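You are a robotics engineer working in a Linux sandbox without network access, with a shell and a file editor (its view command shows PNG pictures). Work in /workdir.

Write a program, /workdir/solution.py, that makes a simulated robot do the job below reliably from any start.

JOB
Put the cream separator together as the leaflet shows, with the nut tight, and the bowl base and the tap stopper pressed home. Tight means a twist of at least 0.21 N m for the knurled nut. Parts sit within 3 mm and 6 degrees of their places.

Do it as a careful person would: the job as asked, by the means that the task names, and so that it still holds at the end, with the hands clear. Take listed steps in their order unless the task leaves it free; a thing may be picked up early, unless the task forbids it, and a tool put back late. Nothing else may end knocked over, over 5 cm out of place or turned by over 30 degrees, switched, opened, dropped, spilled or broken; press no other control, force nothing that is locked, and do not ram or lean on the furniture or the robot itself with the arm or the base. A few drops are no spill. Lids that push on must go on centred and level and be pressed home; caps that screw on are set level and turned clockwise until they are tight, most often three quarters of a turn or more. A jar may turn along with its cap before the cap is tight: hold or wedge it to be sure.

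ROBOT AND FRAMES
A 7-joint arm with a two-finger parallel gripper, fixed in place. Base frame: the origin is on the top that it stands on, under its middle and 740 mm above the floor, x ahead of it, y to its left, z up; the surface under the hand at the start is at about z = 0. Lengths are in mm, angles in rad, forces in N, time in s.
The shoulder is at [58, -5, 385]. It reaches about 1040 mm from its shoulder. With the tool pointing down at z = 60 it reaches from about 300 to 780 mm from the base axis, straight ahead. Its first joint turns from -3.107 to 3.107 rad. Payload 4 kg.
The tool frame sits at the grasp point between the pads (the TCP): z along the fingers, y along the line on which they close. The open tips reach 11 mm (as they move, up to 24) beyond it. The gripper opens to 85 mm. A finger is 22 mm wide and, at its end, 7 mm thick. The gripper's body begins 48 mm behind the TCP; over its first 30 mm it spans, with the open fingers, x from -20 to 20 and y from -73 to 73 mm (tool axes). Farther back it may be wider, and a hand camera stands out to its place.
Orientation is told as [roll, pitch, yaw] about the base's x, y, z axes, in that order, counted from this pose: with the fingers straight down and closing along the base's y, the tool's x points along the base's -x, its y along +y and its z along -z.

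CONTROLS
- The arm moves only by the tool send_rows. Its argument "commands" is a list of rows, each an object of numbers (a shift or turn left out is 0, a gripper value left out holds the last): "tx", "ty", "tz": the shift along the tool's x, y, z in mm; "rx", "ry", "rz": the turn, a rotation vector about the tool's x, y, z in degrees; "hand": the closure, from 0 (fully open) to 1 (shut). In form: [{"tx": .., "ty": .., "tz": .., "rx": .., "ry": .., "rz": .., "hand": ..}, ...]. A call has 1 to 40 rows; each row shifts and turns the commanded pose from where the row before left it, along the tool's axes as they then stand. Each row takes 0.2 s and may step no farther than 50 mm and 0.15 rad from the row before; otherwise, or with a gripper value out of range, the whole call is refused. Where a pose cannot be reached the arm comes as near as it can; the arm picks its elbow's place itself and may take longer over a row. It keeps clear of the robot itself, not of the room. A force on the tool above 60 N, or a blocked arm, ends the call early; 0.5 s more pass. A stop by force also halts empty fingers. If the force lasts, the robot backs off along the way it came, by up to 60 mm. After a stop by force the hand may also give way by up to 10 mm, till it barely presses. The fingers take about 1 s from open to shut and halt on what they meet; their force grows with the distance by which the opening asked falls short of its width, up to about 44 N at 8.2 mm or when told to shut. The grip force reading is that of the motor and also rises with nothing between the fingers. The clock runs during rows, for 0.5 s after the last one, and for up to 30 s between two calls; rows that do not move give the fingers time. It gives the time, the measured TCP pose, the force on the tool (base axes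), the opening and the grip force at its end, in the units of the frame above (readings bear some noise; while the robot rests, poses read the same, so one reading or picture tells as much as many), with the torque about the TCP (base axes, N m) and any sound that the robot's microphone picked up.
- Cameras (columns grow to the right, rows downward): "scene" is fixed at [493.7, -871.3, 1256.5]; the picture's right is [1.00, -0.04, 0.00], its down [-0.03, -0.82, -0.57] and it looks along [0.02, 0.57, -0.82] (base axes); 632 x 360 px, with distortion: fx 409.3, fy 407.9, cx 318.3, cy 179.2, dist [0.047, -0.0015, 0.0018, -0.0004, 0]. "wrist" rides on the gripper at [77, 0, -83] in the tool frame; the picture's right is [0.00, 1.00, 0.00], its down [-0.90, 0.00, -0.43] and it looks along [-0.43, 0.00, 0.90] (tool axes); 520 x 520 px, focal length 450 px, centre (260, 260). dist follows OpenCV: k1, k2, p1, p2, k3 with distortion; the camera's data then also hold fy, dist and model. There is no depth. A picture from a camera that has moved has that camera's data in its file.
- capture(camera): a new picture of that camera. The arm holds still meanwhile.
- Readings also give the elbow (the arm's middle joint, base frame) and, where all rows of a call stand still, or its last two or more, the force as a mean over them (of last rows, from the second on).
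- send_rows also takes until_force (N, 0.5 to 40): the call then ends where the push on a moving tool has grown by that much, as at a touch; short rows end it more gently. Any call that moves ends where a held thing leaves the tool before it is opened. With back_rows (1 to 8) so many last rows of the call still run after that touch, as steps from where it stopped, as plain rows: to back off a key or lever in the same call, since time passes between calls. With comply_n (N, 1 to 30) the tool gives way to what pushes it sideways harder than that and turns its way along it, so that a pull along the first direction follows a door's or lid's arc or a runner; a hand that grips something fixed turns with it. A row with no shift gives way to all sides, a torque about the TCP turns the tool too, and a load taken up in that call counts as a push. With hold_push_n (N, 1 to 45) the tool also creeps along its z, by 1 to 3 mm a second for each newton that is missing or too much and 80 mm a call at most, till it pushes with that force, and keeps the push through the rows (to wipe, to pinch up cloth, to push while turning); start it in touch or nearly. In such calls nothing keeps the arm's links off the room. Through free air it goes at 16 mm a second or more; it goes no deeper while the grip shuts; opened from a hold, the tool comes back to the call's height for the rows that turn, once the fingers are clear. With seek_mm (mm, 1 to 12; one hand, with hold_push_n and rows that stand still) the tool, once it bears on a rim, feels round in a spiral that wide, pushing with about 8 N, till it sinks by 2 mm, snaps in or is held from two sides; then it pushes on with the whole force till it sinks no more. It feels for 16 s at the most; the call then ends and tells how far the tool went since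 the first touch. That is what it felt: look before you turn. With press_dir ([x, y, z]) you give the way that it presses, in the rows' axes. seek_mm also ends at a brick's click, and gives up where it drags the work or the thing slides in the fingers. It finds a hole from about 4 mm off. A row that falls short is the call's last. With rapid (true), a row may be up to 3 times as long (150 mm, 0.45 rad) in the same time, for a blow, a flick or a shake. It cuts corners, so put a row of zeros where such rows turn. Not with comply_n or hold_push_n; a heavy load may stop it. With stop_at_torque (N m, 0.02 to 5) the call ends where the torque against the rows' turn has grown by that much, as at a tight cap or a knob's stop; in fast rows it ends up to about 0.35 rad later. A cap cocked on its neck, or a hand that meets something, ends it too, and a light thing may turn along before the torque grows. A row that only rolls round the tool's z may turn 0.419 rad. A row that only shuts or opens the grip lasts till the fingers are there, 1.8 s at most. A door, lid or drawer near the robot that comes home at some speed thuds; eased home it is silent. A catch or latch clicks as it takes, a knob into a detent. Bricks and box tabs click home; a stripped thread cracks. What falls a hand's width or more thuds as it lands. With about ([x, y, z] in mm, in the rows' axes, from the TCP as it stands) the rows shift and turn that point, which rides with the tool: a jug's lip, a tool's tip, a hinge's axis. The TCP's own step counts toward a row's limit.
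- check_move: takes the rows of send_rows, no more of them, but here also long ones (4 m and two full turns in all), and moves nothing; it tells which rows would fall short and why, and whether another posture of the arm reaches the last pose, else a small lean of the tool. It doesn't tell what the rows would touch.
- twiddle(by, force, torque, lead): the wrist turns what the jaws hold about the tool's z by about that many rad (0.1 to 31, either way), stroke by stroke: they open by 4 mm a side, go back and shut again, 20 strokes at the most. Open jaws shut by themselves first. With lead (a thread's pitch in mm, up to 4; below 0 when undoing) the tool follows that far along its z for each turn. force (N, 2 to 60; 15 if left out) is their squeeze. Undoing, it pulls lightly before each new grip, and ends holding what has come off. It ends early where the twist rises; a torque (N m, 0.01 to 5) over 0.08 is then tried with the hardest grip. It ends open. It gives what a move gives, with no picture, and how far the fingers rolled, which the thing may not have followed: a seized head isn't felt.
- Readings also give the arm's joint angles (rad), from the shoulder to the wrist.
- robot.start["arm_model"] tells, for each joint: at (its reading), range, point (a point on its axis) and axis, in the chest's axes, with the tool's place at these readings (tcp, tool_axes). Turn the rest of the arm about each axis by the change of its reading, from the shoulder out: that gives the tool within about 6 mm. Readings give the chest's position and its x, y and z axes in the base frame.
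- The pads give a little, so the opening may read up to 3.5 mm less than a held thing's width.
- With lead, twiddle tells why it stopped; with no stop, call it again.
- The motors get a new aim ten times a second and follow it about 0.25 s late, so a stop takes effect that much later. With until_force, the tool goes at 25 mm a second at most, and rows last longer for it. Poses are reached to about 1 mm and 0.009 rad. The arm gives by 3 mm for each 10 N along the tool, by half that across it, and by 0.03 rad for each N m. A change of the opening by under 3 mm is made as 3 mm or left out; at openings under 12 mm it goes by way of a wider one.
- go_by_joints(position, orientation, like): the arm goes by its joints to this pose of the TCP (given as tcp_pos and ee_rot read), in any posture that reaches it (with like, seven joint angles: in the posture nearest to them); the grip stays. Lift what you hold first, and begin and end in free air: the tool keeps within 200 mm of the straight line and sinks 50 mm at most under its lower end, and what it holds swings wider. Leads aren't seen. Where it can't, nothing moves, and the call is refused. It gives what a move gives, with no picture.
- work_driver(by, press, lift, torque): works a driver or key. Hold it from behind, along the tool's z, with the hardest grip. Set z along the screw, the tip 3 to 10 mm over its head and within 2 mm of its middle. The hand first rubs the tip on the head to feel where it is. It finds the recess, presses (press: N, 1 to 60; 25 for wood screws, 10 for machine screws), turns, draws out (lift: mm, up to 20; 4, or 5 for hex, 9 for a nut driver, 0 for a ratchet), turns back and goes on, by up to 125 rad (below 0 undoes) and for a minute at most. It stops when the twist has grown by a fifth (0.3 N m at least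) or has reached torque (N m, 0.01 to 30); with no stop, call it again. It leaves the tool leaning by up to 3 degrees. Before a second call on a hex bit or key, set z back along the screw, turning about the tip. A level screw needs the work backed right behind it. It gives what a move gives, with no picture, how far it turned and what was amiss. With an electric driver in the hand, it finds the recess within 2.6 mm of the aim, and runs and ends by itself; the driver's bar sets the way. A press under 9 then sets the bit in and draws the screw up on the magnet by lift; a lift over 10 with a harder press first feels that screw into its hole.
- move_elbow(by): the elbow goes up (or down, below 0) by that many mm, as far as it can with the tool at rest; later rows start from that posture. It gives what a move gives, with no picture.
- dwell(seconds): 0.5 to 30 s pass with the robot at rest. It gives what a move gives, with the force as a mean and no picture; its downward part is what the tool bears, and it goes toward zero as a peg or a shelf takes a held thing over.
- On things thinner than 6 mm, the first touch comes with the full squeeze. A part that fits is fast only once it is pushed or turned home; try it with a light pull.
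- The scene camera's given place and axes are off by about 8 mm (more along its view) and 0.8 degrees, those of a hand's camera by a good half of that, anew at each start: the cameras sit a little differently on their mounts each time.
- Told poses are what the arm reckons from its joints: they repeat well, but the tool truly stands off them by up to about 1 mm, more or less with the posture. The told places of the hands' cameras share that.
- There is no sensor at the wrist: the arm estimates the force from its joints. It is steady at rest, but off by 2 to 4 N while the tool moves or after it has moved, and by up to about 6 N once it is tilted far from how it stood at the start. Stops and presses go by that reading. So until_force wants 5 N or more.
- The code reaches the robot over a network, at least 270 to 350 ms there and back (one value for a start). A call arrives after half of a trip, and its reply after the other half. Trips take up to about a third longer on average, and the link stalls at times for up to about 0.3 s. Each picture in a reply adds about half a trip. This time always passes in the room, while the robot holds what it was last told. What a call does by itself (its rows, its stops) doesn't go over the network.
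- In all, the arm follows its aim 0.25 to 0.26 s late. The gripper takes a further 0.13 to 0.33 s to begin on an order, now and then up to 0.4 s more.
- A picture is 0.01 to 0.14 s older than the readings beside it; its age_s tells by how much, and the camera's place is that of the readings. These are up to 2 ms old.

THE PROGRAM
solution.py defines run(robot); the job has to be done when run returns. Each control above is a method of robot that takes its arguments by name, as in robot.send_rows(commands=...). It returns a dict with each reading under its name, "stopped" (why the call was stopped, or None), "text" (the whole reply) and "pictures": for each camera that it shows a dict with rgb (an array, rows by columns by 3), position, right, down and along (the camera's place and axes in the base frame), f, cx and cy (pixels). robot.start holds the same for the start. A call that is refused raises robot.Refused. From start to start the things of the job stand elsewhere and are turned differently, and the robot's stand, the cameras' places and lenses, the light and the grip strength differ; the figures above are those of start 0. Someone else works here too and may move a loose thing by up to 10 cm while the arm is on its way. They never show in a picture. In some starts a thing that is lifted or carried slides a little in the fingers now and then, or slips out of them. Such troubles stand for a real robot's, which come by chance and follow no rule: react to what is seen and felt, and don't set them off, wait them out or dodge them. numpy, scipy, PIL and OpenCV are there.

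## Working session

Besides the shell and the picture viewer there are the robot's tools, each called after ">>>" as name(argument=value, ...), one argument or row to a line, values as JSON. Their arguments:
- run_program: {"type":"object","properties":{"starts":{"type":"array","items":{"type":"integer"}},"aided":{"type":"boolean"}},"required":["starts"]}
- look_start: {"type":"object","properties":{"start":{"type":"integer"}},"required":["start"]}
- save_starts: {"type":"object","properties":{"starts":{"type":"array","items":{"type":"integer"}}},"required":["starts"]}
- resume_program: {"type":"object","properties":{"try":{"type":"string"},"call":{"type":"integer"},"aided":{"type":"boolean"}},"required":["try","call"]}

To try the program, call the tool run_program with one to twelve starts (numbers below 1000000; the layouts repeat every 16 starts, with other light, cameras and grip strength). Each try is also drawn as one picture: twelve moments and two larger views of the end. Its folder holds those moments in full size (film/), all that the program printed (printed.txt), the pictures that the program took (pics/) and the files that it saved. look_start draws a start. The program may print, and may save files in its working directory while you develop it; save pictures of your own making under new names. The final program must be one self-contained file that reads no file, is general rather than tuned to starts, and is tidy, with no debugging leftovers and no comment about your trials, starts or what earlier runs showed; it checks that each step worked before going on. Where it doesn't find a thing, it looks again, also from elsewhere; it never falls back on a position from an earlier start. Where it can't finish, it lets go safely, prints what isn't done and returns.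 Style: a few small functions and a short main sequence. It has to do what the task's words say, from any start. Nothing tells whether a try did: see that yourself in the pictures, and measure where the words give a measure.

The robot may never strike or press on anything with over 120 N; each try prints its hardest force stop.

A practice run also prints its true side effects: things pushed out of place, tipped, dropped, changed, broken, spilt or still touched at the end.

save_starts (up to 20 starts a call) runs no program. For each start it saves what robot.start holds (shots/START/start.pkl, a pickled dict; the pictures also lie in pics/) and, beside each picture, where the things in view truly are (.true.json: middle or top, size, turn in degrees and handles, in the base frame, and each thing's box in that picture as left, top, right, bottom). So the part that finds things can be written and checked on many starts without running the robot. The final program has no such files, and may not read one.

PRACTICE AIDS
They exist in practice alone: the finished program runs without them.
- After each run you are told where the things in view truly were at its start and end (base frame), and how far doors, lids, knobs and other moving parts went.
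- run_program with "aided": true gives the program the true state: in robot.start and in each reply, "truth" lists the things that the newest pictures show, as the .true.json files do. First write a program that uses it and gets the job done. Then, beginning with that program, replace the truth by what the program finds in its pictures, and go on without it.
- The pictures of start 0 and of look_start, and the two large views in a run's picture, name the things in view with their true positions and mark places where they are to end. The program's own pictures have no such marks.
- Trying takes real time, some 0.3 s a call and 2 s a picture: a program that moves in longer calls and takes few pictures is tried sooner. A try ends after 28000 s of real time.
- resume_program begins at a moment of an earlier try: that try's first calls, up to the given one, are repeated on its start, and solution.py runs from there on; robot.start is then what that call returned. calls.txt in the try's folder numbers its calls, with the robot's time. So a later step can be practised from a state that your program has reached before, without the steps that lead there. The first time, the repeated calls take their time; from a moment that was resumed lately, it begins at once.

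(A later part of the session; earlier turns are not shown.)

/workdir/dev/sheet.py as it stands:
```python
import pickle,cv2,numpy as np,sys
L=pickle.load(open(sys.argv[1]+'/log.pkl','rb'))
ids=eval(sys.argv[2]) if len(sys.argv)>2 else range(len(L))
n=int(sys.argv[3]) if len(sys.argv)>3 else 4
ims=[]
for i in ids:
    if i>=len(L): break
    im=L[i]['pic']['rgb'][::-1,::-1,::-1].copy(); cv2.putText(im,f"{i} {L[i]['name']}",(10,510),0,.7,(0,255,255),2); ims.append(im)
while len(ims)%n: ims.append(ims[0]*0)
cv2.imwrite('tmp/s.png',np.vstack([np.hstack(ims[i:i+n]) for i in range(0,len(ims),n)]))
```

>>> run_program(
  starts=[8,9,10,11,12,13,14,15],
  aided=true,
)

```text
start 8: the program ran to its end; ended at 72 s after 40 calls; force stops 0; side effects: none; picture: runs/025_start8/film.png
truly, at the start (base frame, mm): sealing ring middle [323.0, -429.0, 20.0], turned 44.0 degrees; milk distributor middle [597.0, -42.0, 28.0], turned 152.0 degrees; bowl disc middle [382.0, -378.0, 27.0], turned 44.0 degrees; bowl disc middle [438.0, -324.0, 27.0], turned 44.0 degrees; bowl disc middle [494.0, -270.0, 27.0], turned 44.0 degrees; bowl disc middle [550.0, -216.0, 27.0], turned 44.0 degrees; bowl disc middle [329.0, -324.0, 27.0], turned 44.0 degrees; bowl disc middle [385.0, -270.0, 27.0], turned 44.0 degrees; bowl disc middle [441.0, -215.0, 27.0], turned 44.0 degrees; top disc middle [497.0, -161.0, 31.0], turned 44.0 degrees; bowl hood middle [823.0, 123.0, 34.0], turned -161.0 degrees; milk spout middle [635.0, 138.0, 21.0], turned 46.0 degrees; cream spout middle [732.0, 415.0, 23.0], turned -85.0 degrees; float chamber middle [414.0, -28.0, 19.0], turned -131.0 degrees; float middle [771.0, 212.0, 12.0], turned -112.0 degrees; milk tank middle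 [199.0, -163.0, 37.0], turned 41.0 degrees
truly, at the end (base frame, mm): sealing ring middle [323.0, -429.0, 20.0], turned 44.0 degrees; milk distributor middle [597.0, -42.0, 28.0], turned 152.0 degrees; bowl disc middle [382.0, -378.0, 27.0], turned 44.0 degrees; bowl disc middle [438.0, -324.0, 27.0], turned 44.0 degrees; bowl disc middle [494.0, -270.0, 27.0], turned 44.0 degrees; bowl disc middle [550.0, -216.0, 27.0], turned 44.0 degrees; bowl disc middle [329.0, -324.0, 27.0], turned 44.0 degrees; bowl disc middle [385.0, -270.0, 27.0], turned 44.0 degrees; bowl disc middle [441.0, -215.0, 27.0], turned 44.0 degrees; top disc middle [497.0, -161.0, 31.0], turned 44.0 degrees; bowl hood middle [823.0, 123.0, 34.0], turned -161.0 degrees; milk spout middle [635.0, 138.0, 21.0], turned 46.0 degrees; cream spout middle [732.0, 415.0, 23.0], turned -85.0 degrees; float chamber middle [414.0, -28.0, 19.0], turned -131.0 degrees; float middle [771.0, 212.0, 12.0], turned -112.0 degrees; milk tank middle [199.0, -163.0, 37.0], turned 41.0 degrees
   look 0 sweep
   look 1 sweep
housing (np.int32(2163), array([506.85, 101.79,  50.  ]))
   look 2 survey
   look 3 survey
   look 4 survey
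   look 5 survey
   look 6 survey
   look 7 survey
   look 8 survey
   look 9 survey
   look 10 survey
   look 11 survey
   look 12 housing
   look 13 housing
   look 14 housing
   look 15 housing
   look 16 housing
   look 17 housing
   look 18 housing

start 9: the program ran to its end; ended at 70 s after 40 calls; force stops 0; side effects: none; picture: runs/025_start9/film.png
truly, at the start (base frame, mm): sealing ring middle [328.0, -419.0, 20.0], turned 44.0 degrees; milk distributor middle [684.0, -30.0, 28.0], turned -157.0 degrees; bowl disc middle [387.0, -368.0, 27.0], turned 44.0 degrees; bowl disc middle [443.0, -314.0, 27.0], turned 44.0 degrees; bowl disc middle [499.0, -259.0, 27.0], turned 44.0 degrees; bowl disc middle [555.0, -205.0, 27.0], turned 44.0 degrees; bowl disc middle [334.0, -314.0, 27.0], turned 44.0 degrees; bowl disc middle [390.0, -259.0, 27.0], turned 44.0 degrees; bowl disc middle [446.0, -205.0, 27.0], turned 44.0 degrees; top disc middle [502.0, -151.0, 31.0], turned 44.0 degrees; bowl hood middle [749.0, 42.0, 34.0], turned 46.0 degrees; milk spout middle [578.0, 173.0, 21.0], turned 38.0 degrees; cream spout middle [724.0, 274.0, 23.0], turned 44.0 degrees; float chamber middle [393.0, 0.0, 19.0], turned 116.0 degrees; float middle [888.0, 300.0, 12.0], turned -56.0 degrees; milk tank middle [229.0, -144.0, 37.0], turned 35.0 degrees
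truly, at the end (base frame, mm): sealing ring middle [328.0, -419.0, 20.0], turned 44.0 degrees; milk distributor middle [684.0, -30.0, 28.0], turned -157.0 degrees; bowl disc middle [387.0, -368.0, 27.0], turned 44.0 degrees; bowl disc middle [443.0, -314.0, 27.0], turned 44.0 degrees; bowl disc middle [499.0, -259.0, 27.0], turned 44.0 degrees; bowl disc middle [555.0, -205.0, 27.0], turned 44.0 degrees; bowl disc middle [334.0, -314.0, 27.0], turned 44.0 degrees; bowl disc middle [390.0, -259.0, 27.0], turned 44.0 degrees; bowl disc middle [446.0, -205.0, 27.0], turned 44.0 degrees; top disc middle [502.0, -151.0, 31.0], turned 44.0 degrees; bowl hood middle [749.0, 42.0, 34.0], turned 46.0 degrees; milk spout middle [578.0, 173.0, 21.0], turned 38.0 degrees; cream spout middle [724.0, 274.0, 23.0], turned 44.0 degrees; float chamber middle [393.0, 0.0, 19.0], turned 116.0 degrees; float middle [888.0, 300.0, 12.0], turned -56.0 degrees; milk tank middle [229.0, -144.0, 37.0], turned 35.0 degrees
   look 0 sweep
   look 1 sweep
housing (np.int32(3100), array([480.5 ,  40.38,  50.  ]))
   look 2 survey
   look 3 survey
   look 4 survey
   look 5 survey
   look 6 survey
   look 7 survey
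   look 8 survey
   look 9 survey
   look 10 survey
   look 11 survey
   look 12 housing
   look 13 housing
   look 14 housing
   look 15 housing
   look 16 housing
   look 17 housing
   look 18 housing

start 10: the program ran to its end; ended at 73 s after 40 calls; force stops 0; side effects: none; picture: runs/025_start10/film.png
truly, at the start (base frame, mm): sealing ring middle [320.0, -416.0, 20.0], turned 46.0 degrees; milk distributor middle [596.0, -80.0, 28.0], turned 66.0 degrees; bowl disc middle [378.0, -363.0, 27.0], turned 46.0 degrees; bowl disc middle [431.0, -307.0, 27.0], turned 46.0 degrees; bowl disc middle [485.0, -251.0, 27.0], turned 46.0 degrees; bowl disc middle [539.0, -194.0, 27.0], turned 46.0 degrees; bowl disc middle [323.0, -311.0, 27.0], turned 46.0 degrees; bowl disc middle [376.0, -255.0, 27.0], turned 46.0 degrees; bowl disc middle [430.0, -198.0, 27.0], turned 46.0 degrees; top disc middle [484.0, -142.0, 31.0], turned 46.0 degrees; bowl hood middle [836.0, 124.0, 34.0], turned 36.0 degrees; milk spout middle [666.0, 179.0, 21.0], turned 57.0 degrees; cream spout middle [798.0, 325.0, 23.0], turned 106.0 degrees; float chamber middle [397.0, -13.0, 19.0], turned 177.0 degrees; float middle [915.0, 198.0, 12.0], turned -83.0 degrees; milk tank middle [231.0, -164.0, 37.0], turned 48.0 degrees
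truly, at the end (base frame, mm): sealing ring middle [320.0, -416.0, 20.0], turned 46.0 degrees; milk distributor middle [596.0, -80.0, 28.0], turned 66.0 degrees; bowl disc middle [378.0, -363.0, 27.0], turned 46.0 degrees; bowl disc middle [431.0, -307.0, 27.0], turned 46.0 degrees; bowl disc middle [485.0, -251.0, 27.0], turned 46.0 degrees; bowl disc middle [539.0, -194.0, 27.0], turned 46.0 degrees; bowl disc middle [323.0, -311.0, 27.0], turned 46.0 degrees; bowl disc middle [376.0, -255.0, 27.0], turned 46.0 degrees; bowl disc middle [430.0, -198.0, 27.0], turned 46.0 degrees; top disc middle [484.0, -142.0, 31.0], turned 46.0 degrees; bowl hood middle [836.0, 124.0, 34.0], turned 36.0 degrees; milk spout middle [666.0, 179.0, 21.0], turned 57.0 degrees; cream spout middle [798.0, 325.0, 23.0], turned 106.0 degrees; float chamber middle [397.0, -13.0, 19.0], turned 177.0 degrees; float middle [915.0, 198.0, 12.0], turned -83.0 degrees; milk tank middle [231.0, -164.0, 37.0], turned 48.0 degrees
   look 0 sweep
   look 1 sweep
housing (np.int32(3059), array([490.12,  43.51,  50.  ]))
   look 2 survey
   look 3 survey
   look 4 survey
   look 5 survey
   look 6 survey
   look 7 survey
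   look 8 survey
   look 9 survey
   look 10 survey
   look 11 survey
   look 12 housing
   look 13 housing
   look 14 housing
   look 15 housing
   look 16 housing
   look 17 housing
   look 18 housing

start 11: the program ran to its end; ended at 73 s after 40 calls; force stops 0; side effects: none; picture: runs/025_start11/film.png
truly, at the start (base frame, mm): sealing ring middle [358.0, -406.0, 20.0], turned 47.0 degrees; milk distributor middle [458.0, -44.0, 28.0], turned 104.0 degrees; bowl disc middle [415.0, -353.0, 27.0], turned 47.0 degrees; bowl disc middle [468.0, -297.0, 27.0], turned 47.0 degrees; bowl disc middle [522.0, -240.0, 27.0], turned 47.0 degrees; bowl disc middle [576.0, -183.0, 27.0], turned 47.0 degrees; bowl disc middle [360.0, -301.0, 27.0], turned 47.0 degrees; bowl disc middle [413.0, -244.0, 27.0], turned 47.0 degrees; bowl disc middle [467.0, -188.0, 27.0], turned 47.0 degrees; top disc middle [520.0, -131.0, 31.0], turned 47.0 degrees; bowl hood middle [802.0, 95.0, 34.0], turned 40.0 degrees; milk spout middle [661.0, 156.0, 21.0], turned -50.0 degrees; cream spout middle [782.0, 325.0, 23.0], turned -128.0 degrees; float chamber middle [333.0, -2.0, 19.0], turned -42.0 degrees; float middle [890.0, 224.0, 12.0], turned -102.0 degrees; milk tank middle [207.0, -173.0, 37.0], turned 47.0 degrees
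truly, at the end (base frame, mm): sealing ring middle [358.0, -406.0, 20.0], turned 47.0 degrees; milk distributor middle [458.0, -44.0, 28.0], turned 104.0 degrees; bowl disc middle [415.0, -353.0, 27.0], turned 47.0 degrees; bowl disc middle [468.0, -297.0, 27.0], turned 47.0 degrees; bowl disc middle [522.0, -240.0, 27.0], turned 47.0 degrees; bowl disc middle [576.0, -183.0, 27.0], turned 47.0 degrees; bowl disc middle [360.0, -301.0, 27.0], turned 47.0 degrees; bowl disc middle [413.0, -244.0, 27.0], turned 47.0 degrees; bowl disc middle [467.0, -188.0, 27.0], turned 47.0 degrees; top disc middle [520.0, -131.0, 31.0], turned 47.0 degrees; bowl hood middle [802.0, 95.0, 34.0], turned 40.0 degrees; milk spout middle [661.0, 156.0, 21.0], turned -50.0 degrees; cream spout middle [782.0, 325.0, 23.0], turned -128.0 degrees; float chamber middle [333.0, -2.0, 19.0], turned -42.0 degrees; float middle [890.0, 224.0, 12.0], turned -102.0 degrees; milk tank middle [207.0, -173.0, 37.0], turned 47.0 degrees
   look 0 sweep
   look 1 sweep
housing (np.int32(5120), array([491.66,  63.53,  50.  ]))
   look 2 survey
   look 3 survey
   look 4 survey
   look 5 survey
   look 6 survey
   look 7 survey
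   look 8 survey
   look 9 survey
   look 10 survey
   look 11 survey
   look 12 housing
   look 13 housing
   look 14 housing
   look 15 housing
   look 16 housing
   look 17 housing
   look 18 housing

start 12: the program ran to its end; ended at 75 s after 40 calls; force stops 0; side effects: none; picture: runs/025_start12/film.png
truly, at the start (base frame, mm): sealing ring middle [319.0, -391.0, 20.0], turned 43.0 degrees; milk distributor middle [558.0, -57.0, 28.0], turned -58.0 degrees; bowl disc middle [380.0, -342.0, 27.0], turned 43.0 degrees; bowl disc middle [437.0, -290.0, 27.0], turned 43.0 degrees; bowl disc middle [495.0, -237.0, 27.0], turned 43.0 degrees; bowl disc middle [552.0, -184.0, 27.0], turned 43.0 degrees; bowl disc middle [328.0, -286.0, 27.0], turned 43.0 degrees; bowl disc middle [386.0, -234.0, 27.0], turned 43.0 degrees; bowl disc middle [443.0, -181.0, 27.0], turned 43.0 degrees; top disc middle [501.0, -128.0, 31.0], turned 43.0 degrees; bowl hood middle [759.0, 83.0, 34.0], turned 36.0 degrees; milk spout middle [600.0, 198.0, 21.0], turned -139.0 degrees; cream spout middle [790.0, 333.0, 23.0], turned 33.0 degrees; float chamber middle [382.0, 12.0, 19.0], turned -141.0 degrees; float middle [875.0, 180.0, 12.0], turned 108.0 degrees; milk tank middle [247.0, -157.0, 37.0], turned 43.0 degrees
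truly, at the end (base frame, mm): sealing ring middle [319.0, -391.0, 20.0], turned 43.0 degrees; milk distributor middle [558.0, -57.0, 28.0], turned -58.0 degrees; bowl disc middle [380.0, -342.0, 27.0], turned 43.0 degrees; bowl disc middle [437.0, -290.0, 27.0], turned 43.0 degrees; bowl disc middle [495.0, -237.0, 27.0], turned 43.0 degrees; bowl disc middle [552.0, -184.0, 27.0], turned 43.0 degrees; bowl disc middle [328.0, -286.0, 27.0], turned 43.0 degrees; bowl disc middle [386.0, -234.0, 27.0], turned 43.0 degrees; bowl disc middle [443.0, -181.0, 27.0], turned 43.0 degrees; top disc middle [501.0, -128.0, 31.0], turned 43.0 degrees; bowl hood middle [759.0, 83.0, 34.0], turned 36.0 degrees; milk spout middle [600.0, 198.0, 21.0], turned -139.0 degrees; cream spout middle [790.0, 333.0, 23.0], turned 33.0 degrees; float chamber middle [382.0, 12.0, 19.0], turned -141.0 degrees; float middle [875.0, 180.0, 12.0], turned 108.0 degrees; milk tank middle [247.0, -157.0, 37.0], turned 43.0 degrees
   look 0 sweep
   look 1 sweep
housing (np.int32(2413), array([477.26,  31.57,  50.  ]))
   look 2 survey
   look 3 survey
   look 4 survey
   look 5 survey
   look 6 survey
   look 7 survey
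   look 8 survey
   look 9 survey
   look 10 survey
   look 11 survey
   look 12 housing
   look 13 housing
   look 14 housing
   look 15 housing
   look 16 housing
   look 17 housing
   look 18 housing

start 13: the program ran to its end; ended at 74 s after 40 calls; force stops 0; side effects: none; picture: runs/025_start13/film.png
truly, at the start (base frame, mm): sealing ring middle [311.0, -415.0, 20.0], turned 47.0 degrees; milk distributor middle [601.0, -9.0, 28.0], turned 39.0 degrees; bowl disc middle [368.0, -362.0, 27.0], turned 47.0 degrees; bowl disc middle [422.0, -305.0, 27.0], turned 47.0 degrees; bowl disc middle [475.0, -248.0, 27.0], turned 47.0 degrees; bowl disc middle [529.0, -191.0, 27.0], turned 47.0 degrees; bowl disc middle [313.0, -310.0, 27.0], turned 47.0 degrees; bowl disc middle [366.0, -253.0, 27.0], turned 47.0 degrees; bowl disc middle [420.0, -196.0, 27.0], turned 47.0 degrees; top disc middle [473.0, -139.0, 31.0], turned 47.0 degrees; bowl hood middle [818.0, 141.0, 34.0], turned -44.0 degrees; milk spout middle [565.0, 189.0, 21.0], turned 31.0 degrees; cream spout middle [716.0, 369.0, 23.0], turned -136.0 degrees; float chamber middle [389.0, 32.0, 19.0], turned -113.0 degrees; float middle [915.0, 185.0, 12.0], turned -72.0 degrees; milk tank middle [243.0, -153.0, 37.0], turned 63.0 degrees
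truly, at the end (base frame, mm): sealing ring middle [311.0, -415.0, 20.0], turned 47.0 degrees; milk distributor middle [601.0, -9.0, 28.0], turned 39.0 degrees; bowl disc middle [368.0, -362.0, 27.0], turned 47.0 degrees; bowl disc middle [422.0, -305.0, 27.0], turned 47.0 degrees; bowl disc middle [475.0, -248.0, 27.0], turned 47.0 degrees; bowl disc middle [529.0, -191.0, 27.0], turned 47.0 degrees; bowl disc middle [313.0, -310.0, 27.0], turned 47.0 degrees; bowl disc middle [366.0, -253.0, 27.0], turned 47.0 degrees; bowl disc middle [420.0, -196.0, 27.0], turned 47.0 degrees; top disc middle [473.0, -139.0, 31.0], turned 47.0 degrees; bowl hood middle [818.0, 141.0, 34.0], turned -44.0 degrees; milk spout middle [565.0, 189.0, 21.0], turned 31.0 degrees; cream spout middle [716.0, 369.0, 23.0], turned -136.0 degrees; float chamber middle [389.0, 32.0, 19.0], turned -113.0 degrees; float middle [915.0, 185.0, 12.0], turned -72.0 degrees; milk tank middle [243.0, -153.0, 37.0], turned 63.0 degrees
   look 0 sweep
   look 1 sweep
housing (np.int32(2237), array([511.67, 101.79,  50.  ]))
   look 2 survey
   look 3 survey
   look 4 survey
   look 5 survey
   look 6 survey
   look 7 survey
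   look 8 survey
   look 9 survey
   look 10 survey
   look 11 survey
   look 12 housing
   look 13 housing
   look 14 housing
   look 15 housing
   look 16 housing
   look 17 housing
   look 18 housing

start 14: the program ran to its end; ended at 70 s after 40 calls; force stops 0; side effects: none; picture: runs/025_start14/film.png
truly, at the start (base frame, mm): sealing ring middle [274.0, -448.0, 20.0], turned 45.0 degrees; milk distributor middle [593.0, -115.0, 28.0], turned 154.0 degrees; bowl disc middle [333.0, -396.0, 27.0], turned 45.0 degrees; bowl disc middle [388.0, -340.0, 27.0], turned 45.0 degrees; bowl disc middle [443.0, -285.0, 27.0], turned 45.0 degrees; bowl disc middle [498.0, -230.0, 27.0], turned 45.0 degrees; bowl disc middle [279.0, -342.0, 27.0], turned 45.0 degrees; bowl disc middle [334.0, -287.0, 27.0], turned 45.0 degrees; bowl disc middle [389.0, -231.0, 27.0], turned 45.0 degrees; top disc middle [444.0, -176.0, 31.0], turned 45.0 degrees; bowl hood middle [764.0, 72.0, 34.0], turned 49.0 degrees; milk spout middle [595.0, 137.0, 21.0], turned -122.0 degrees; cream spout middle [772.0, 307.0, 23.0], turned 144.0 degrees; float chamber middle [338.0, -106.0, 19.0], turned 45.0 degrees; float middle [900.0, 152.0, 12.0], turned -56.0 degrees; milk tank middle [157.0, -213.0, 37.0], turned 46.0 degrees
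truly, at the end (base frame, mm): sealing ring middle [274.0, -448.0, 20.0], turned 45.0 degrees; milk distributor middle [593.0, -115.0, 28.0], turned 154.0 degrees; bowl disc middle [333.0, -396.0, 27.0], turned 45.0 degrees; bowl disc middle [388.0, -340.0, 27.0], turned 45.0 degrees; bowl disc middle [443.0, -285.0, 27.0], turned 45.0 degrees; bowl disc middle [498.0, -230.0, 27.0], turned 45.0 degrees; bowl disc middle [279.0, -342.0, 27.0], turned 45.0 degrees; bowl disc middle [334.0, -287.0, 27.0], turned 45.0 degrees; bowl disc middle [389.0, -231.0, 27.0], turned 45.0 degrees; top disc middle [444.0, -176.0, 31.0], turned 45.0 degrees; bowl hood middle [764.0, 72.0, 34.0], turned 49.0 degrees; milk spout middle [595.0, 137.0, 21.0], turned -122.0 degrees; cream spout middle [772.0, 307.0, 23.0], turned 144.0 degrees; float chamber middle [338.0, -106.0, 19.0], turned 45.0 degrees; float middle [900.0, 152.0, 12.0], turned -56.0 degrees; milk tank middle [157.0, -213.0, 37.0], turned 46.0 degrees
   look 0 sweep
   look 1 sweep
housing (np.int32(2409), array([485.52,  70.67,  50.  ]))
   look 2 survey
   look 3 survey
   look 4 survey
   look 5 survey
   look 6 survey
   look 7 survey
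   look 8 survey
   look 9 survey
   look 10 survey
   look 11 survey
   look 12 housing
   look 13 housing
   look 14 housing
   look 15 housing
   look 16 housing
   look 17 housing
   look 18 housing

start 15: the program ran to its end; ended at 76 s after 40 calls; force stops 0; side effects: none; picture: runs/025_start15/film.png
truly, at the start (base frame, mm): sealing ring middle [335.0, -394.0, 20.0], turned 47.0 degrees; milk distributor middle [622.0, -69.0, 28.0], turned -124.0 degrees; bowl disc middle [393.0, -341.0, 27.0], turned 47.0 degrees; bowl disc middle [446.0, -284.0, 27.0], turned 47.0 degrees; bowl disc middle [500.0, -227.0, 27.0], turned 47.0 degrees; bowl disc middle [553.0, -170.0, 27.0], turned 47.0 degrees; bowl disc middle [337.0, -288.0, 27.0], turned 47.0 degrees; bowl disc middle [391.0, -232.0, 27.0], turned 47.0 degrees; bowl disc middle [444.0, -175.0, 27.0], turned 47.0 degrees; top disc middle [498.0, -118.0, 31.0], turned 47.0 degrees; bowl hood middle [840.0, 145.0, 34.0], turned 45.0 degrees; milk spout middle [557.0, 176.0, 21.0], turned 135.0 degrees; cream spout middle [707.0, 366.0, 23.0], turned 154.0 degrees; float chamber middle [383.0, 65.0, 19.0], turned -127.0 degrees; float middle [901.0, 215.0, 12.0], turned 131.0 degrees; milk tank middle [245.0, -109.0, 37.0], turned 51.0 degrees
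truly, at the end (base frame, mm): sealing ring middle [335.0, -394.0, 20.0], turned 47.0 degrees; milk distributor middle [622.0, -69.0, 28.0], turned -124.0 degrees; bowl disc middle [393.0, -341.0, 27.0], turned 47.0 degrees; bowl disc middle [446.0, -284.0, 27.0], turned 47.0 degrees; bowl disc middle [500.0, -227.0, 27.0], turned 47.0 degrees; bowl disc middle [553.0, -170.0, 27.0], turned 47.0 degrees; bowl disc middle [337.0, -288.0, 27.0], turned 47.0 degrees; bowl disc middle [391.0, -232.0, 27.0], turned 47.0 degrees; bowl disc middle [444.0, -175.0, 27.0], turned 47.0 degrees; top disc middle [498.0, -118.0, 31.0], turned 47.0 degrees; bowl hood middle [840.0, 145.0, 34.0], turned 45.0 degrees; milk spout middle [557.0, 176.0, 21.0], turned 135.0 degrees; cream spout middle [707.0, 366.0, 23.0], turned 154.0 degrees; float chamber middle [383.0, 65.0, 19.0], turned -127.0 degrees; float middle [901.0, 215.0, 12.0], turned 131.0 degrees; milk tank middle [245.0, -109.0, 37.0], turned 51.0 degrees
   look 0 sweep
   look 1 sweep
housing (np.int32(1899), array([508.9 , 108.13,  50.  ]))
   look 2 survey
   look 3 survey
   look 4 survey
   look 5 survey
   look 6 survey
   look 7 survey
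   look 8 survey
   look 9 survey
   look 10 survey
   look 11 survey
   look 12 housing
   look 13 housing
   look 14 housing
   look 15 housing
   look 16 housing
   look 17 housing
   look 18 housing
```

```bash
cd /workdir; python3 dev/sheet.py runs/025_start8 "range(16)" 4
```

```text
(no output)
```

View /workdir/tmp/s.png

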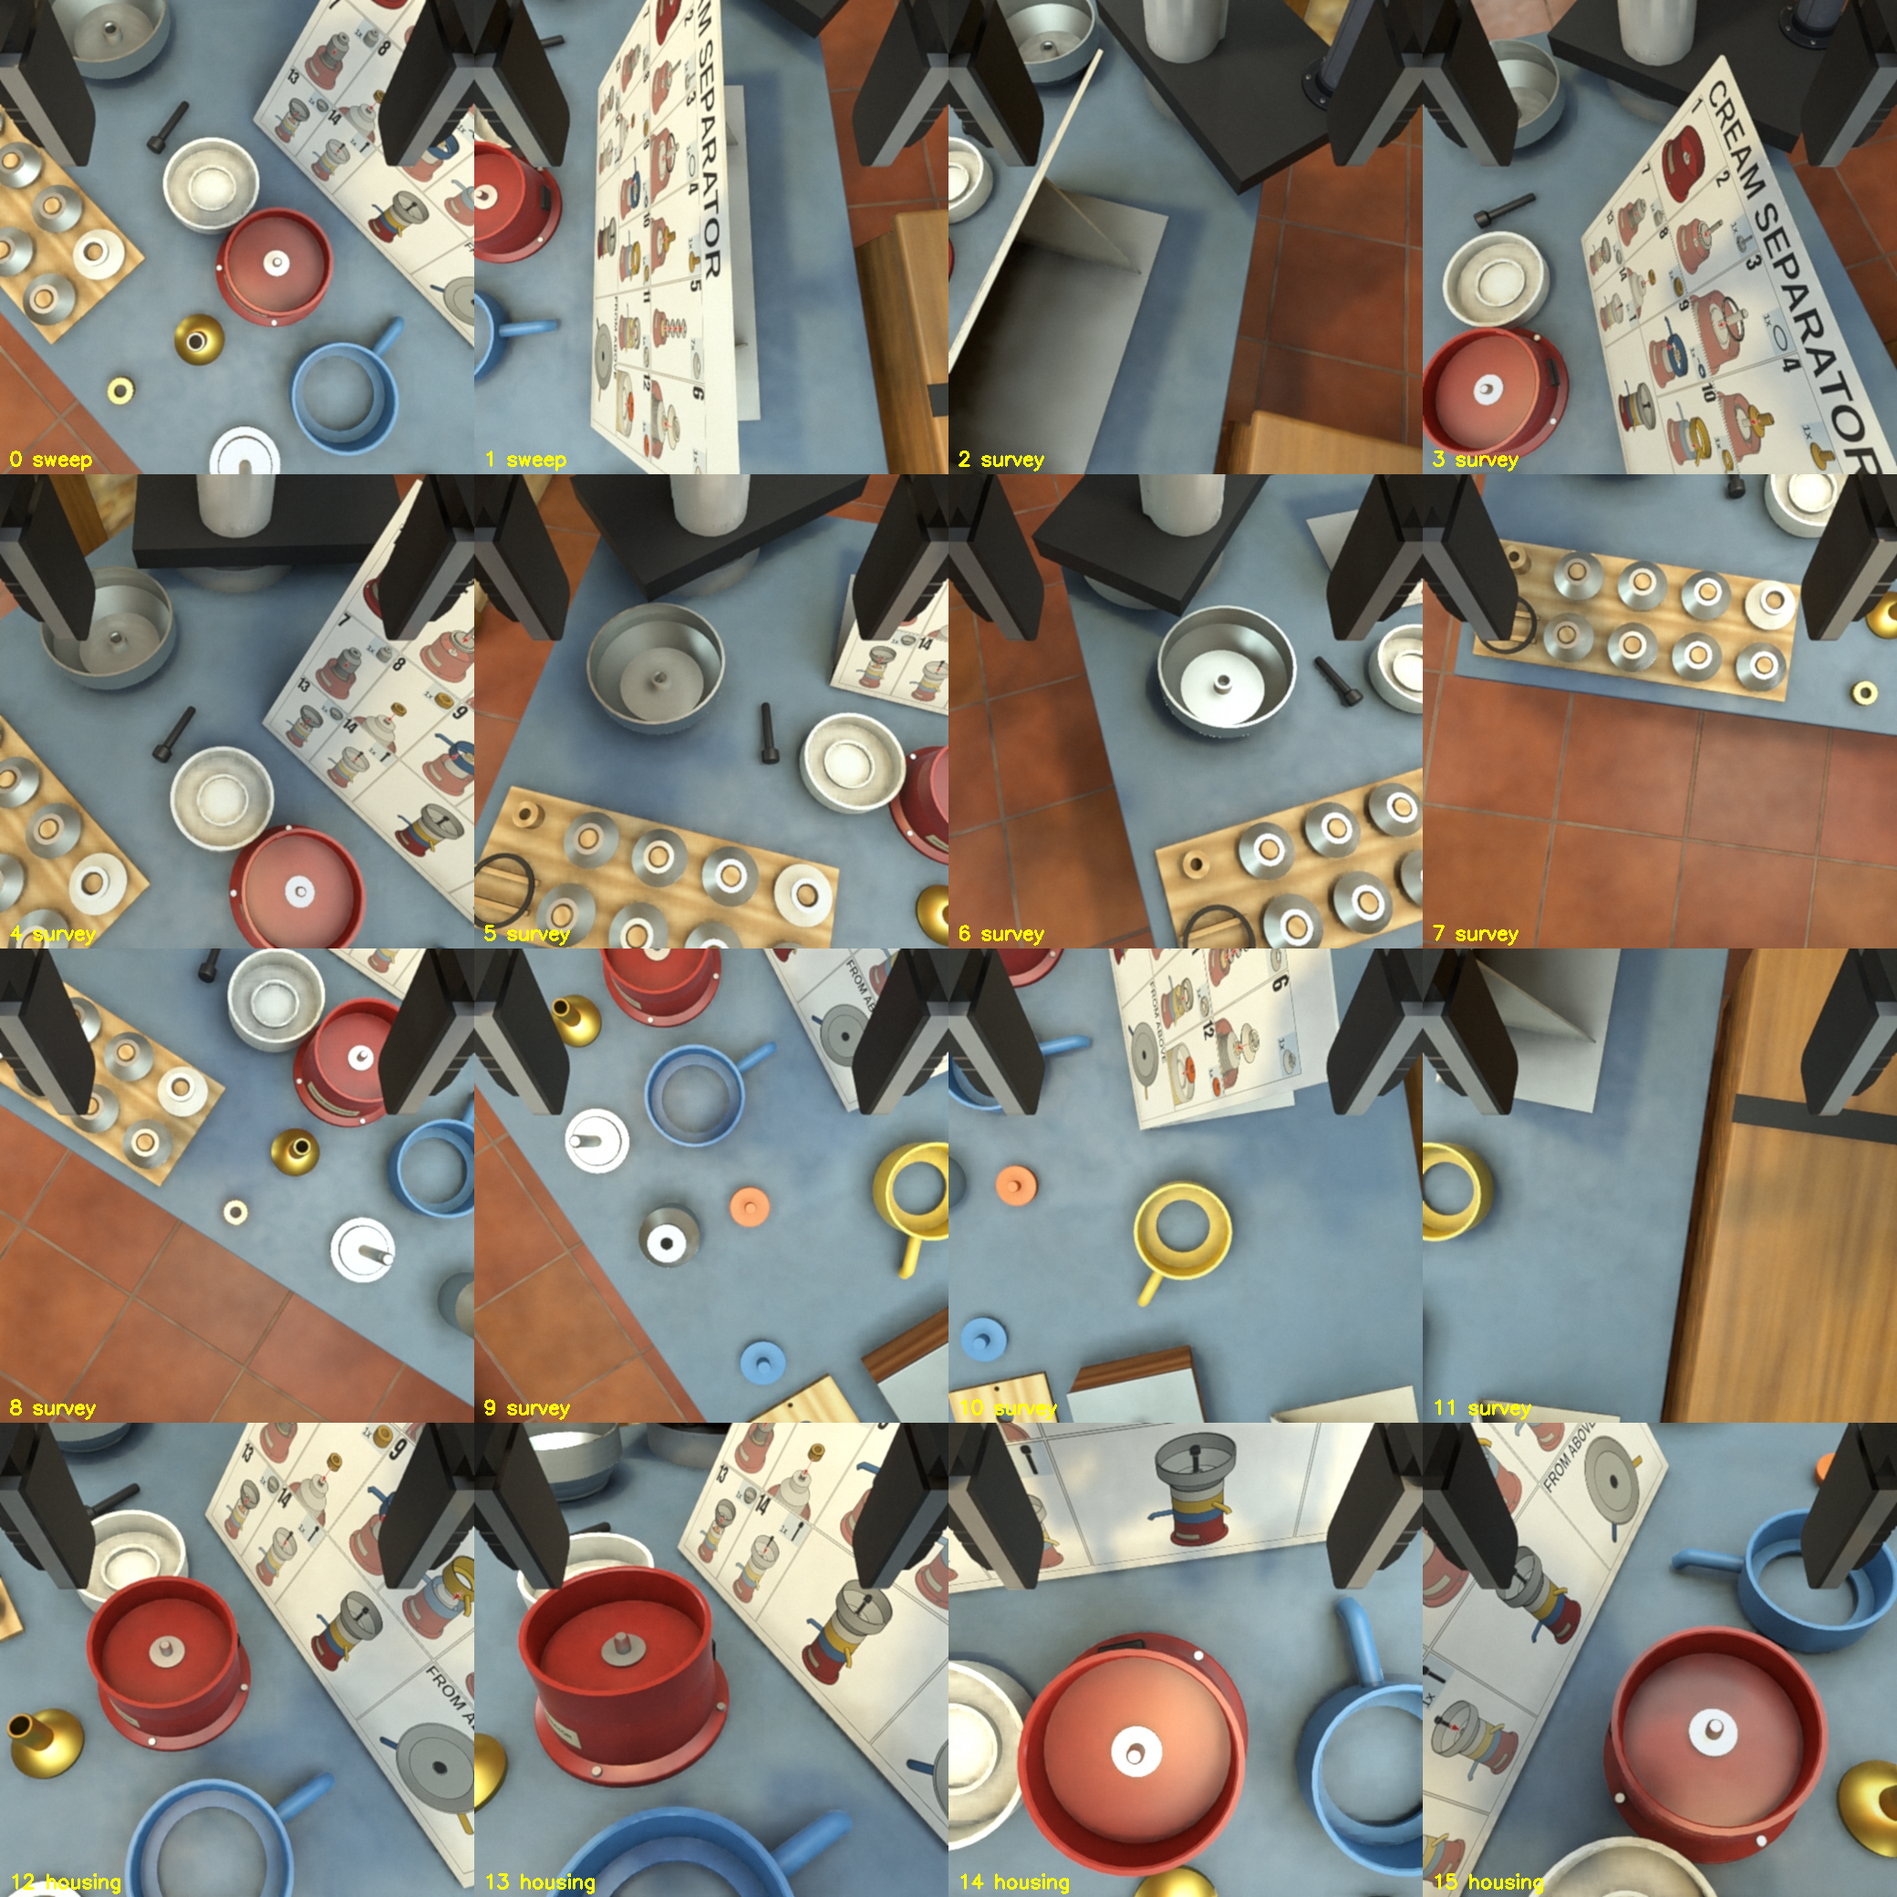

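```bash
cd /workdir; mkdir -p data; for s in 0 1 2 3 4 5 6 7; do ln -sfn ../runs/024_start$s data/s$s; done; for s in 8 9 10 11 12 13 14 15; do ln -sfn ../runs/025_start$s data/s$s; done
cat > tmp/a.py <<'E'
import pickle,numpy as np
for s in range(16):
    L=pickle.load(open(f'data/s{s}/log.pkl','rb'))
    T={}
    for l in L:
        for t in l['truth'] or []:
            T[(t['name'],round(t['centre'][0]/30),round(t['centre'][1]/30))]=t
    if s==0:
        for k,t in T.items(): print(t)
    print(s,len(T),[(k[0][:8],t['centre'],t['yaw'],t['tilt']) for k,t in T.items() if k[0] in('cream separator leaflet','tap stopper')])
E
python3 tmp/a.py | cut -c1-330
```

```text
{'name': 'sealing ring', 'centre': [333.0, -416.0, 20.0], 'size': [74.0, 74.0, 4.0], 'yaw': 48.0, 'tilt': 0, 'foot_top_z': [18.0, 22.0]}
{'name': 'milk distributor', 'centre': [424.0, 105.0, 28.0], 'size': [60.0, 60.0, 55.0], 'yaw': 39.0, 'tilt': 0, 'foot_top_z': [0.0, 55.0]}
{'name': 'bowl disc', 'centre': [389.0, -361.0, 27.0], 'size': [60.0, 60.0, 14.0], 'yaw': 48.0, 'tilt': 0, 'foot_top_z': [20.0, 34.0]}
{'name': 'bowl disc', 'centre': [441.0, -303.0, 27.0], 'size': [60.0, 60.0, 14.0], 'yaw': 48.0, 'tilt': 0, 'foot_top_z': [20.0, 34.0]}
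{'name': 'bowl disc', 'centre': [493.0, -245.0, 27.0], 'size': [60.0, 60.0, 14.0], 'yaw': 48.0, 'tilt': 0, 'foot_top_z': [20.0, 34.0]}
{'name': 'bowl disc', 'centre': [546.0, -187.0, 27.0], 'size': [60.0, 60.0, 14.0], 'yaw': 48.0, 'tilt': 0, 'foot_top_z': [20.0, 34.0]}
{'name': 'bowl disc', 'centre': [333.0, -311.0, 27.0], 'size': [60.0, 60.0, 14.0], 'yaw': 48.0, 'tilt': 0, 'foot_top_z': [20.0, 34.0]}
{'name': 'bowl disc', 'centre': [385.0, -253.0, 27.0], 'size': [60.0, 60.0, 14.0], 'yaw': 48.0, 'tilt': 0, 'foot_top_z': [20.0, 34.0]}
{'name': 'bowl disc', 'centre': [437.0, -195.0, 27.0], 'size': [60.0, 60.0, 14.0], 'yaw': 48.0, 'tilt': 0, 'foot_top_z': [20.0, 34.0]}
{'name': 'top disc', 'centre': [489.0, -137.0, 31.0], 'size': [60.0, 60.0, 22.0], 'yaw': 48.0, 'tilt': 0, 'foot_top_z': [20.0, 42.0]}
{'name': 'bowl hood', 'centre': [584.0, -52.0, 34.0], 'size': [72.0, 72.0, 68.0], 'yaw': 51.0, 'tilt': 0, 'foot_top_z': [0.0, 68.0]}
{'name': 'milk spout', 'centre': [567.0, 176.0, 21.0], 'size': [114.0, 172.0, 41.0], 'yaw': -72.0, 'tilt': 0, 'foot_top_z': [0.0, 42.0]}
{'name': 'cream spout', 'centre': [765.0, 391.0, 23.0], 'size': [114.0, 172.0, 45.0], 'yaw': 140.0, 'tilt': 0, 'foot_top_z': [0.0, 45.0]}
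{'name': 'float chamber', 'centre': [381.0, -66.0, 19.0], 'size': [114.0, 114.0, 37.0], 'yaw': 47.0, 'tilt': 0, 'foot_top_z': [0.0, 37.0]}
{'name': 'float', 'centre': [901.0, 200.0, 12.0], 'size': [50.0, 50.0, 23.0], 'yaw': 141.0, 'tilt': 0, 'foot_top_z': [0.0, 23.0]}
{'name': 'milk tank', 'centre': [244.0, -152.0, 37.0], 'size': [160.0, 160.0, 73.0], 'yaw': 47.0, 'tilt': 0, 'foot_top_z': [0.0, 73.0]}
0 16 []
1 16 []
2 16 []
3 16 []
4 16 []
5 16 []
6 16 []
7 16 []
8 16 []
9 16 []
10 16 []
11 16 []
12 16 []
13 16 []
14 16 []
15 16 []
```

```bash
cd /workdir; cat > tmp/a.py <<'E'
import json,glob
for s in range(16):
    T={}
    for f in glob.glob(f'shots/{s}/pics/*.true.json'):
        J=json.load(open(f))
        if s==0 and 'wrist' in f: print(str(J)[:900])
        for t in (J if isinstance(J,list) else J.get('things',[])): T[t['name']]=t
    print(s,[(k[:14],t.get('centre'),t.get('yaw')) for k,t in T.items() if k in('cream separator leaflet','tap stopper','bowl base','knurled nut','draining board')])
E
python3 tmp/a.py | cut -c1-900
```

```text
{'time_s': 0.0, 'things': [{'name': 'sealing ring', 'centre': [333.0, -416.0, 20.0], 'size': [74.0, 74.0, 4.0], 'yaw': 48.0, 'tilt': 0, 'foot_top_z': [18.0, 22.0]}, {'name': 'milk distributor', 'centre': [424.0, 105.0, 28.0], 'size': [60.0, 60.0, 55.0], 'yaw': 39.0, 'tilt': 0, 'foot_top_z': [0.0, 55.0], 'box': [230, 64, 293, 130]}, {'name': 'bowl disc', 'centre': [389.0, -361.0, 27.0], 'size': [60.0, 60.0, 14.0], 'yaw': 48.0, 'tilt': 0, 'foot_top_z': [20.0, 34.0]}, {'name': 'bowl disc', 'centre': [441.0, -303.0, 27.0], 'size': [60.0, 60.0, 14.0], 'yaw': 48.0, 'tilt': 0, 'foot_top_z': [20.0, 34.0]}, {'name': 'bowl disc', 'centre': [493.0, -245.0, 27.0], 'size': [60.0, 60.0, 14.0], 'yaw': 48.0, 'tilt': 0, 'foot_top_z': [20.0, 34.0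]}, {'name': 'bowl disc', 'centre': [546.0, -187.0, 27.0], 'size': [60.0, 60.0, 14.0], 'yaw': 48.0, 'tilt': 0, 'foot_top_z': [20.0, 34.0], 'box': [0, 210, 12, 250
0 []
1 []
2 []
3 []
4 []
5 []
6 []
7 []
8 []
9 []
10 []
11 []
12 []
13 []
14 []
15 []
```

```bash
cd /workdir; cat > tmp/a.py <<'E'
import pickle,cv2,numpy as np
ims=[]
for s in range(16):
    L=pickle.load(open(f'data/s{s}/log.pkl','rb'))
    im=L[10]['pic']['rgb'][::-1,::-1,::-1].copy()[:260,60:440]; im=cv2.resize(im,None,fx=1.3,fy=1.3,interpolation=cv2.INTER_CUBIC); cv2.putText(im,f"{s}",(10,320),0,.7,(0,255,255),2); ims.append(im)
n=4
cv2.imwrite('tmp/s.png',np.vstack([np.hstack(ims[i:i+n]) for i in range(0,len(ims),n)]))
E
python3 tmp/a.py
```

```text
(no output)
```

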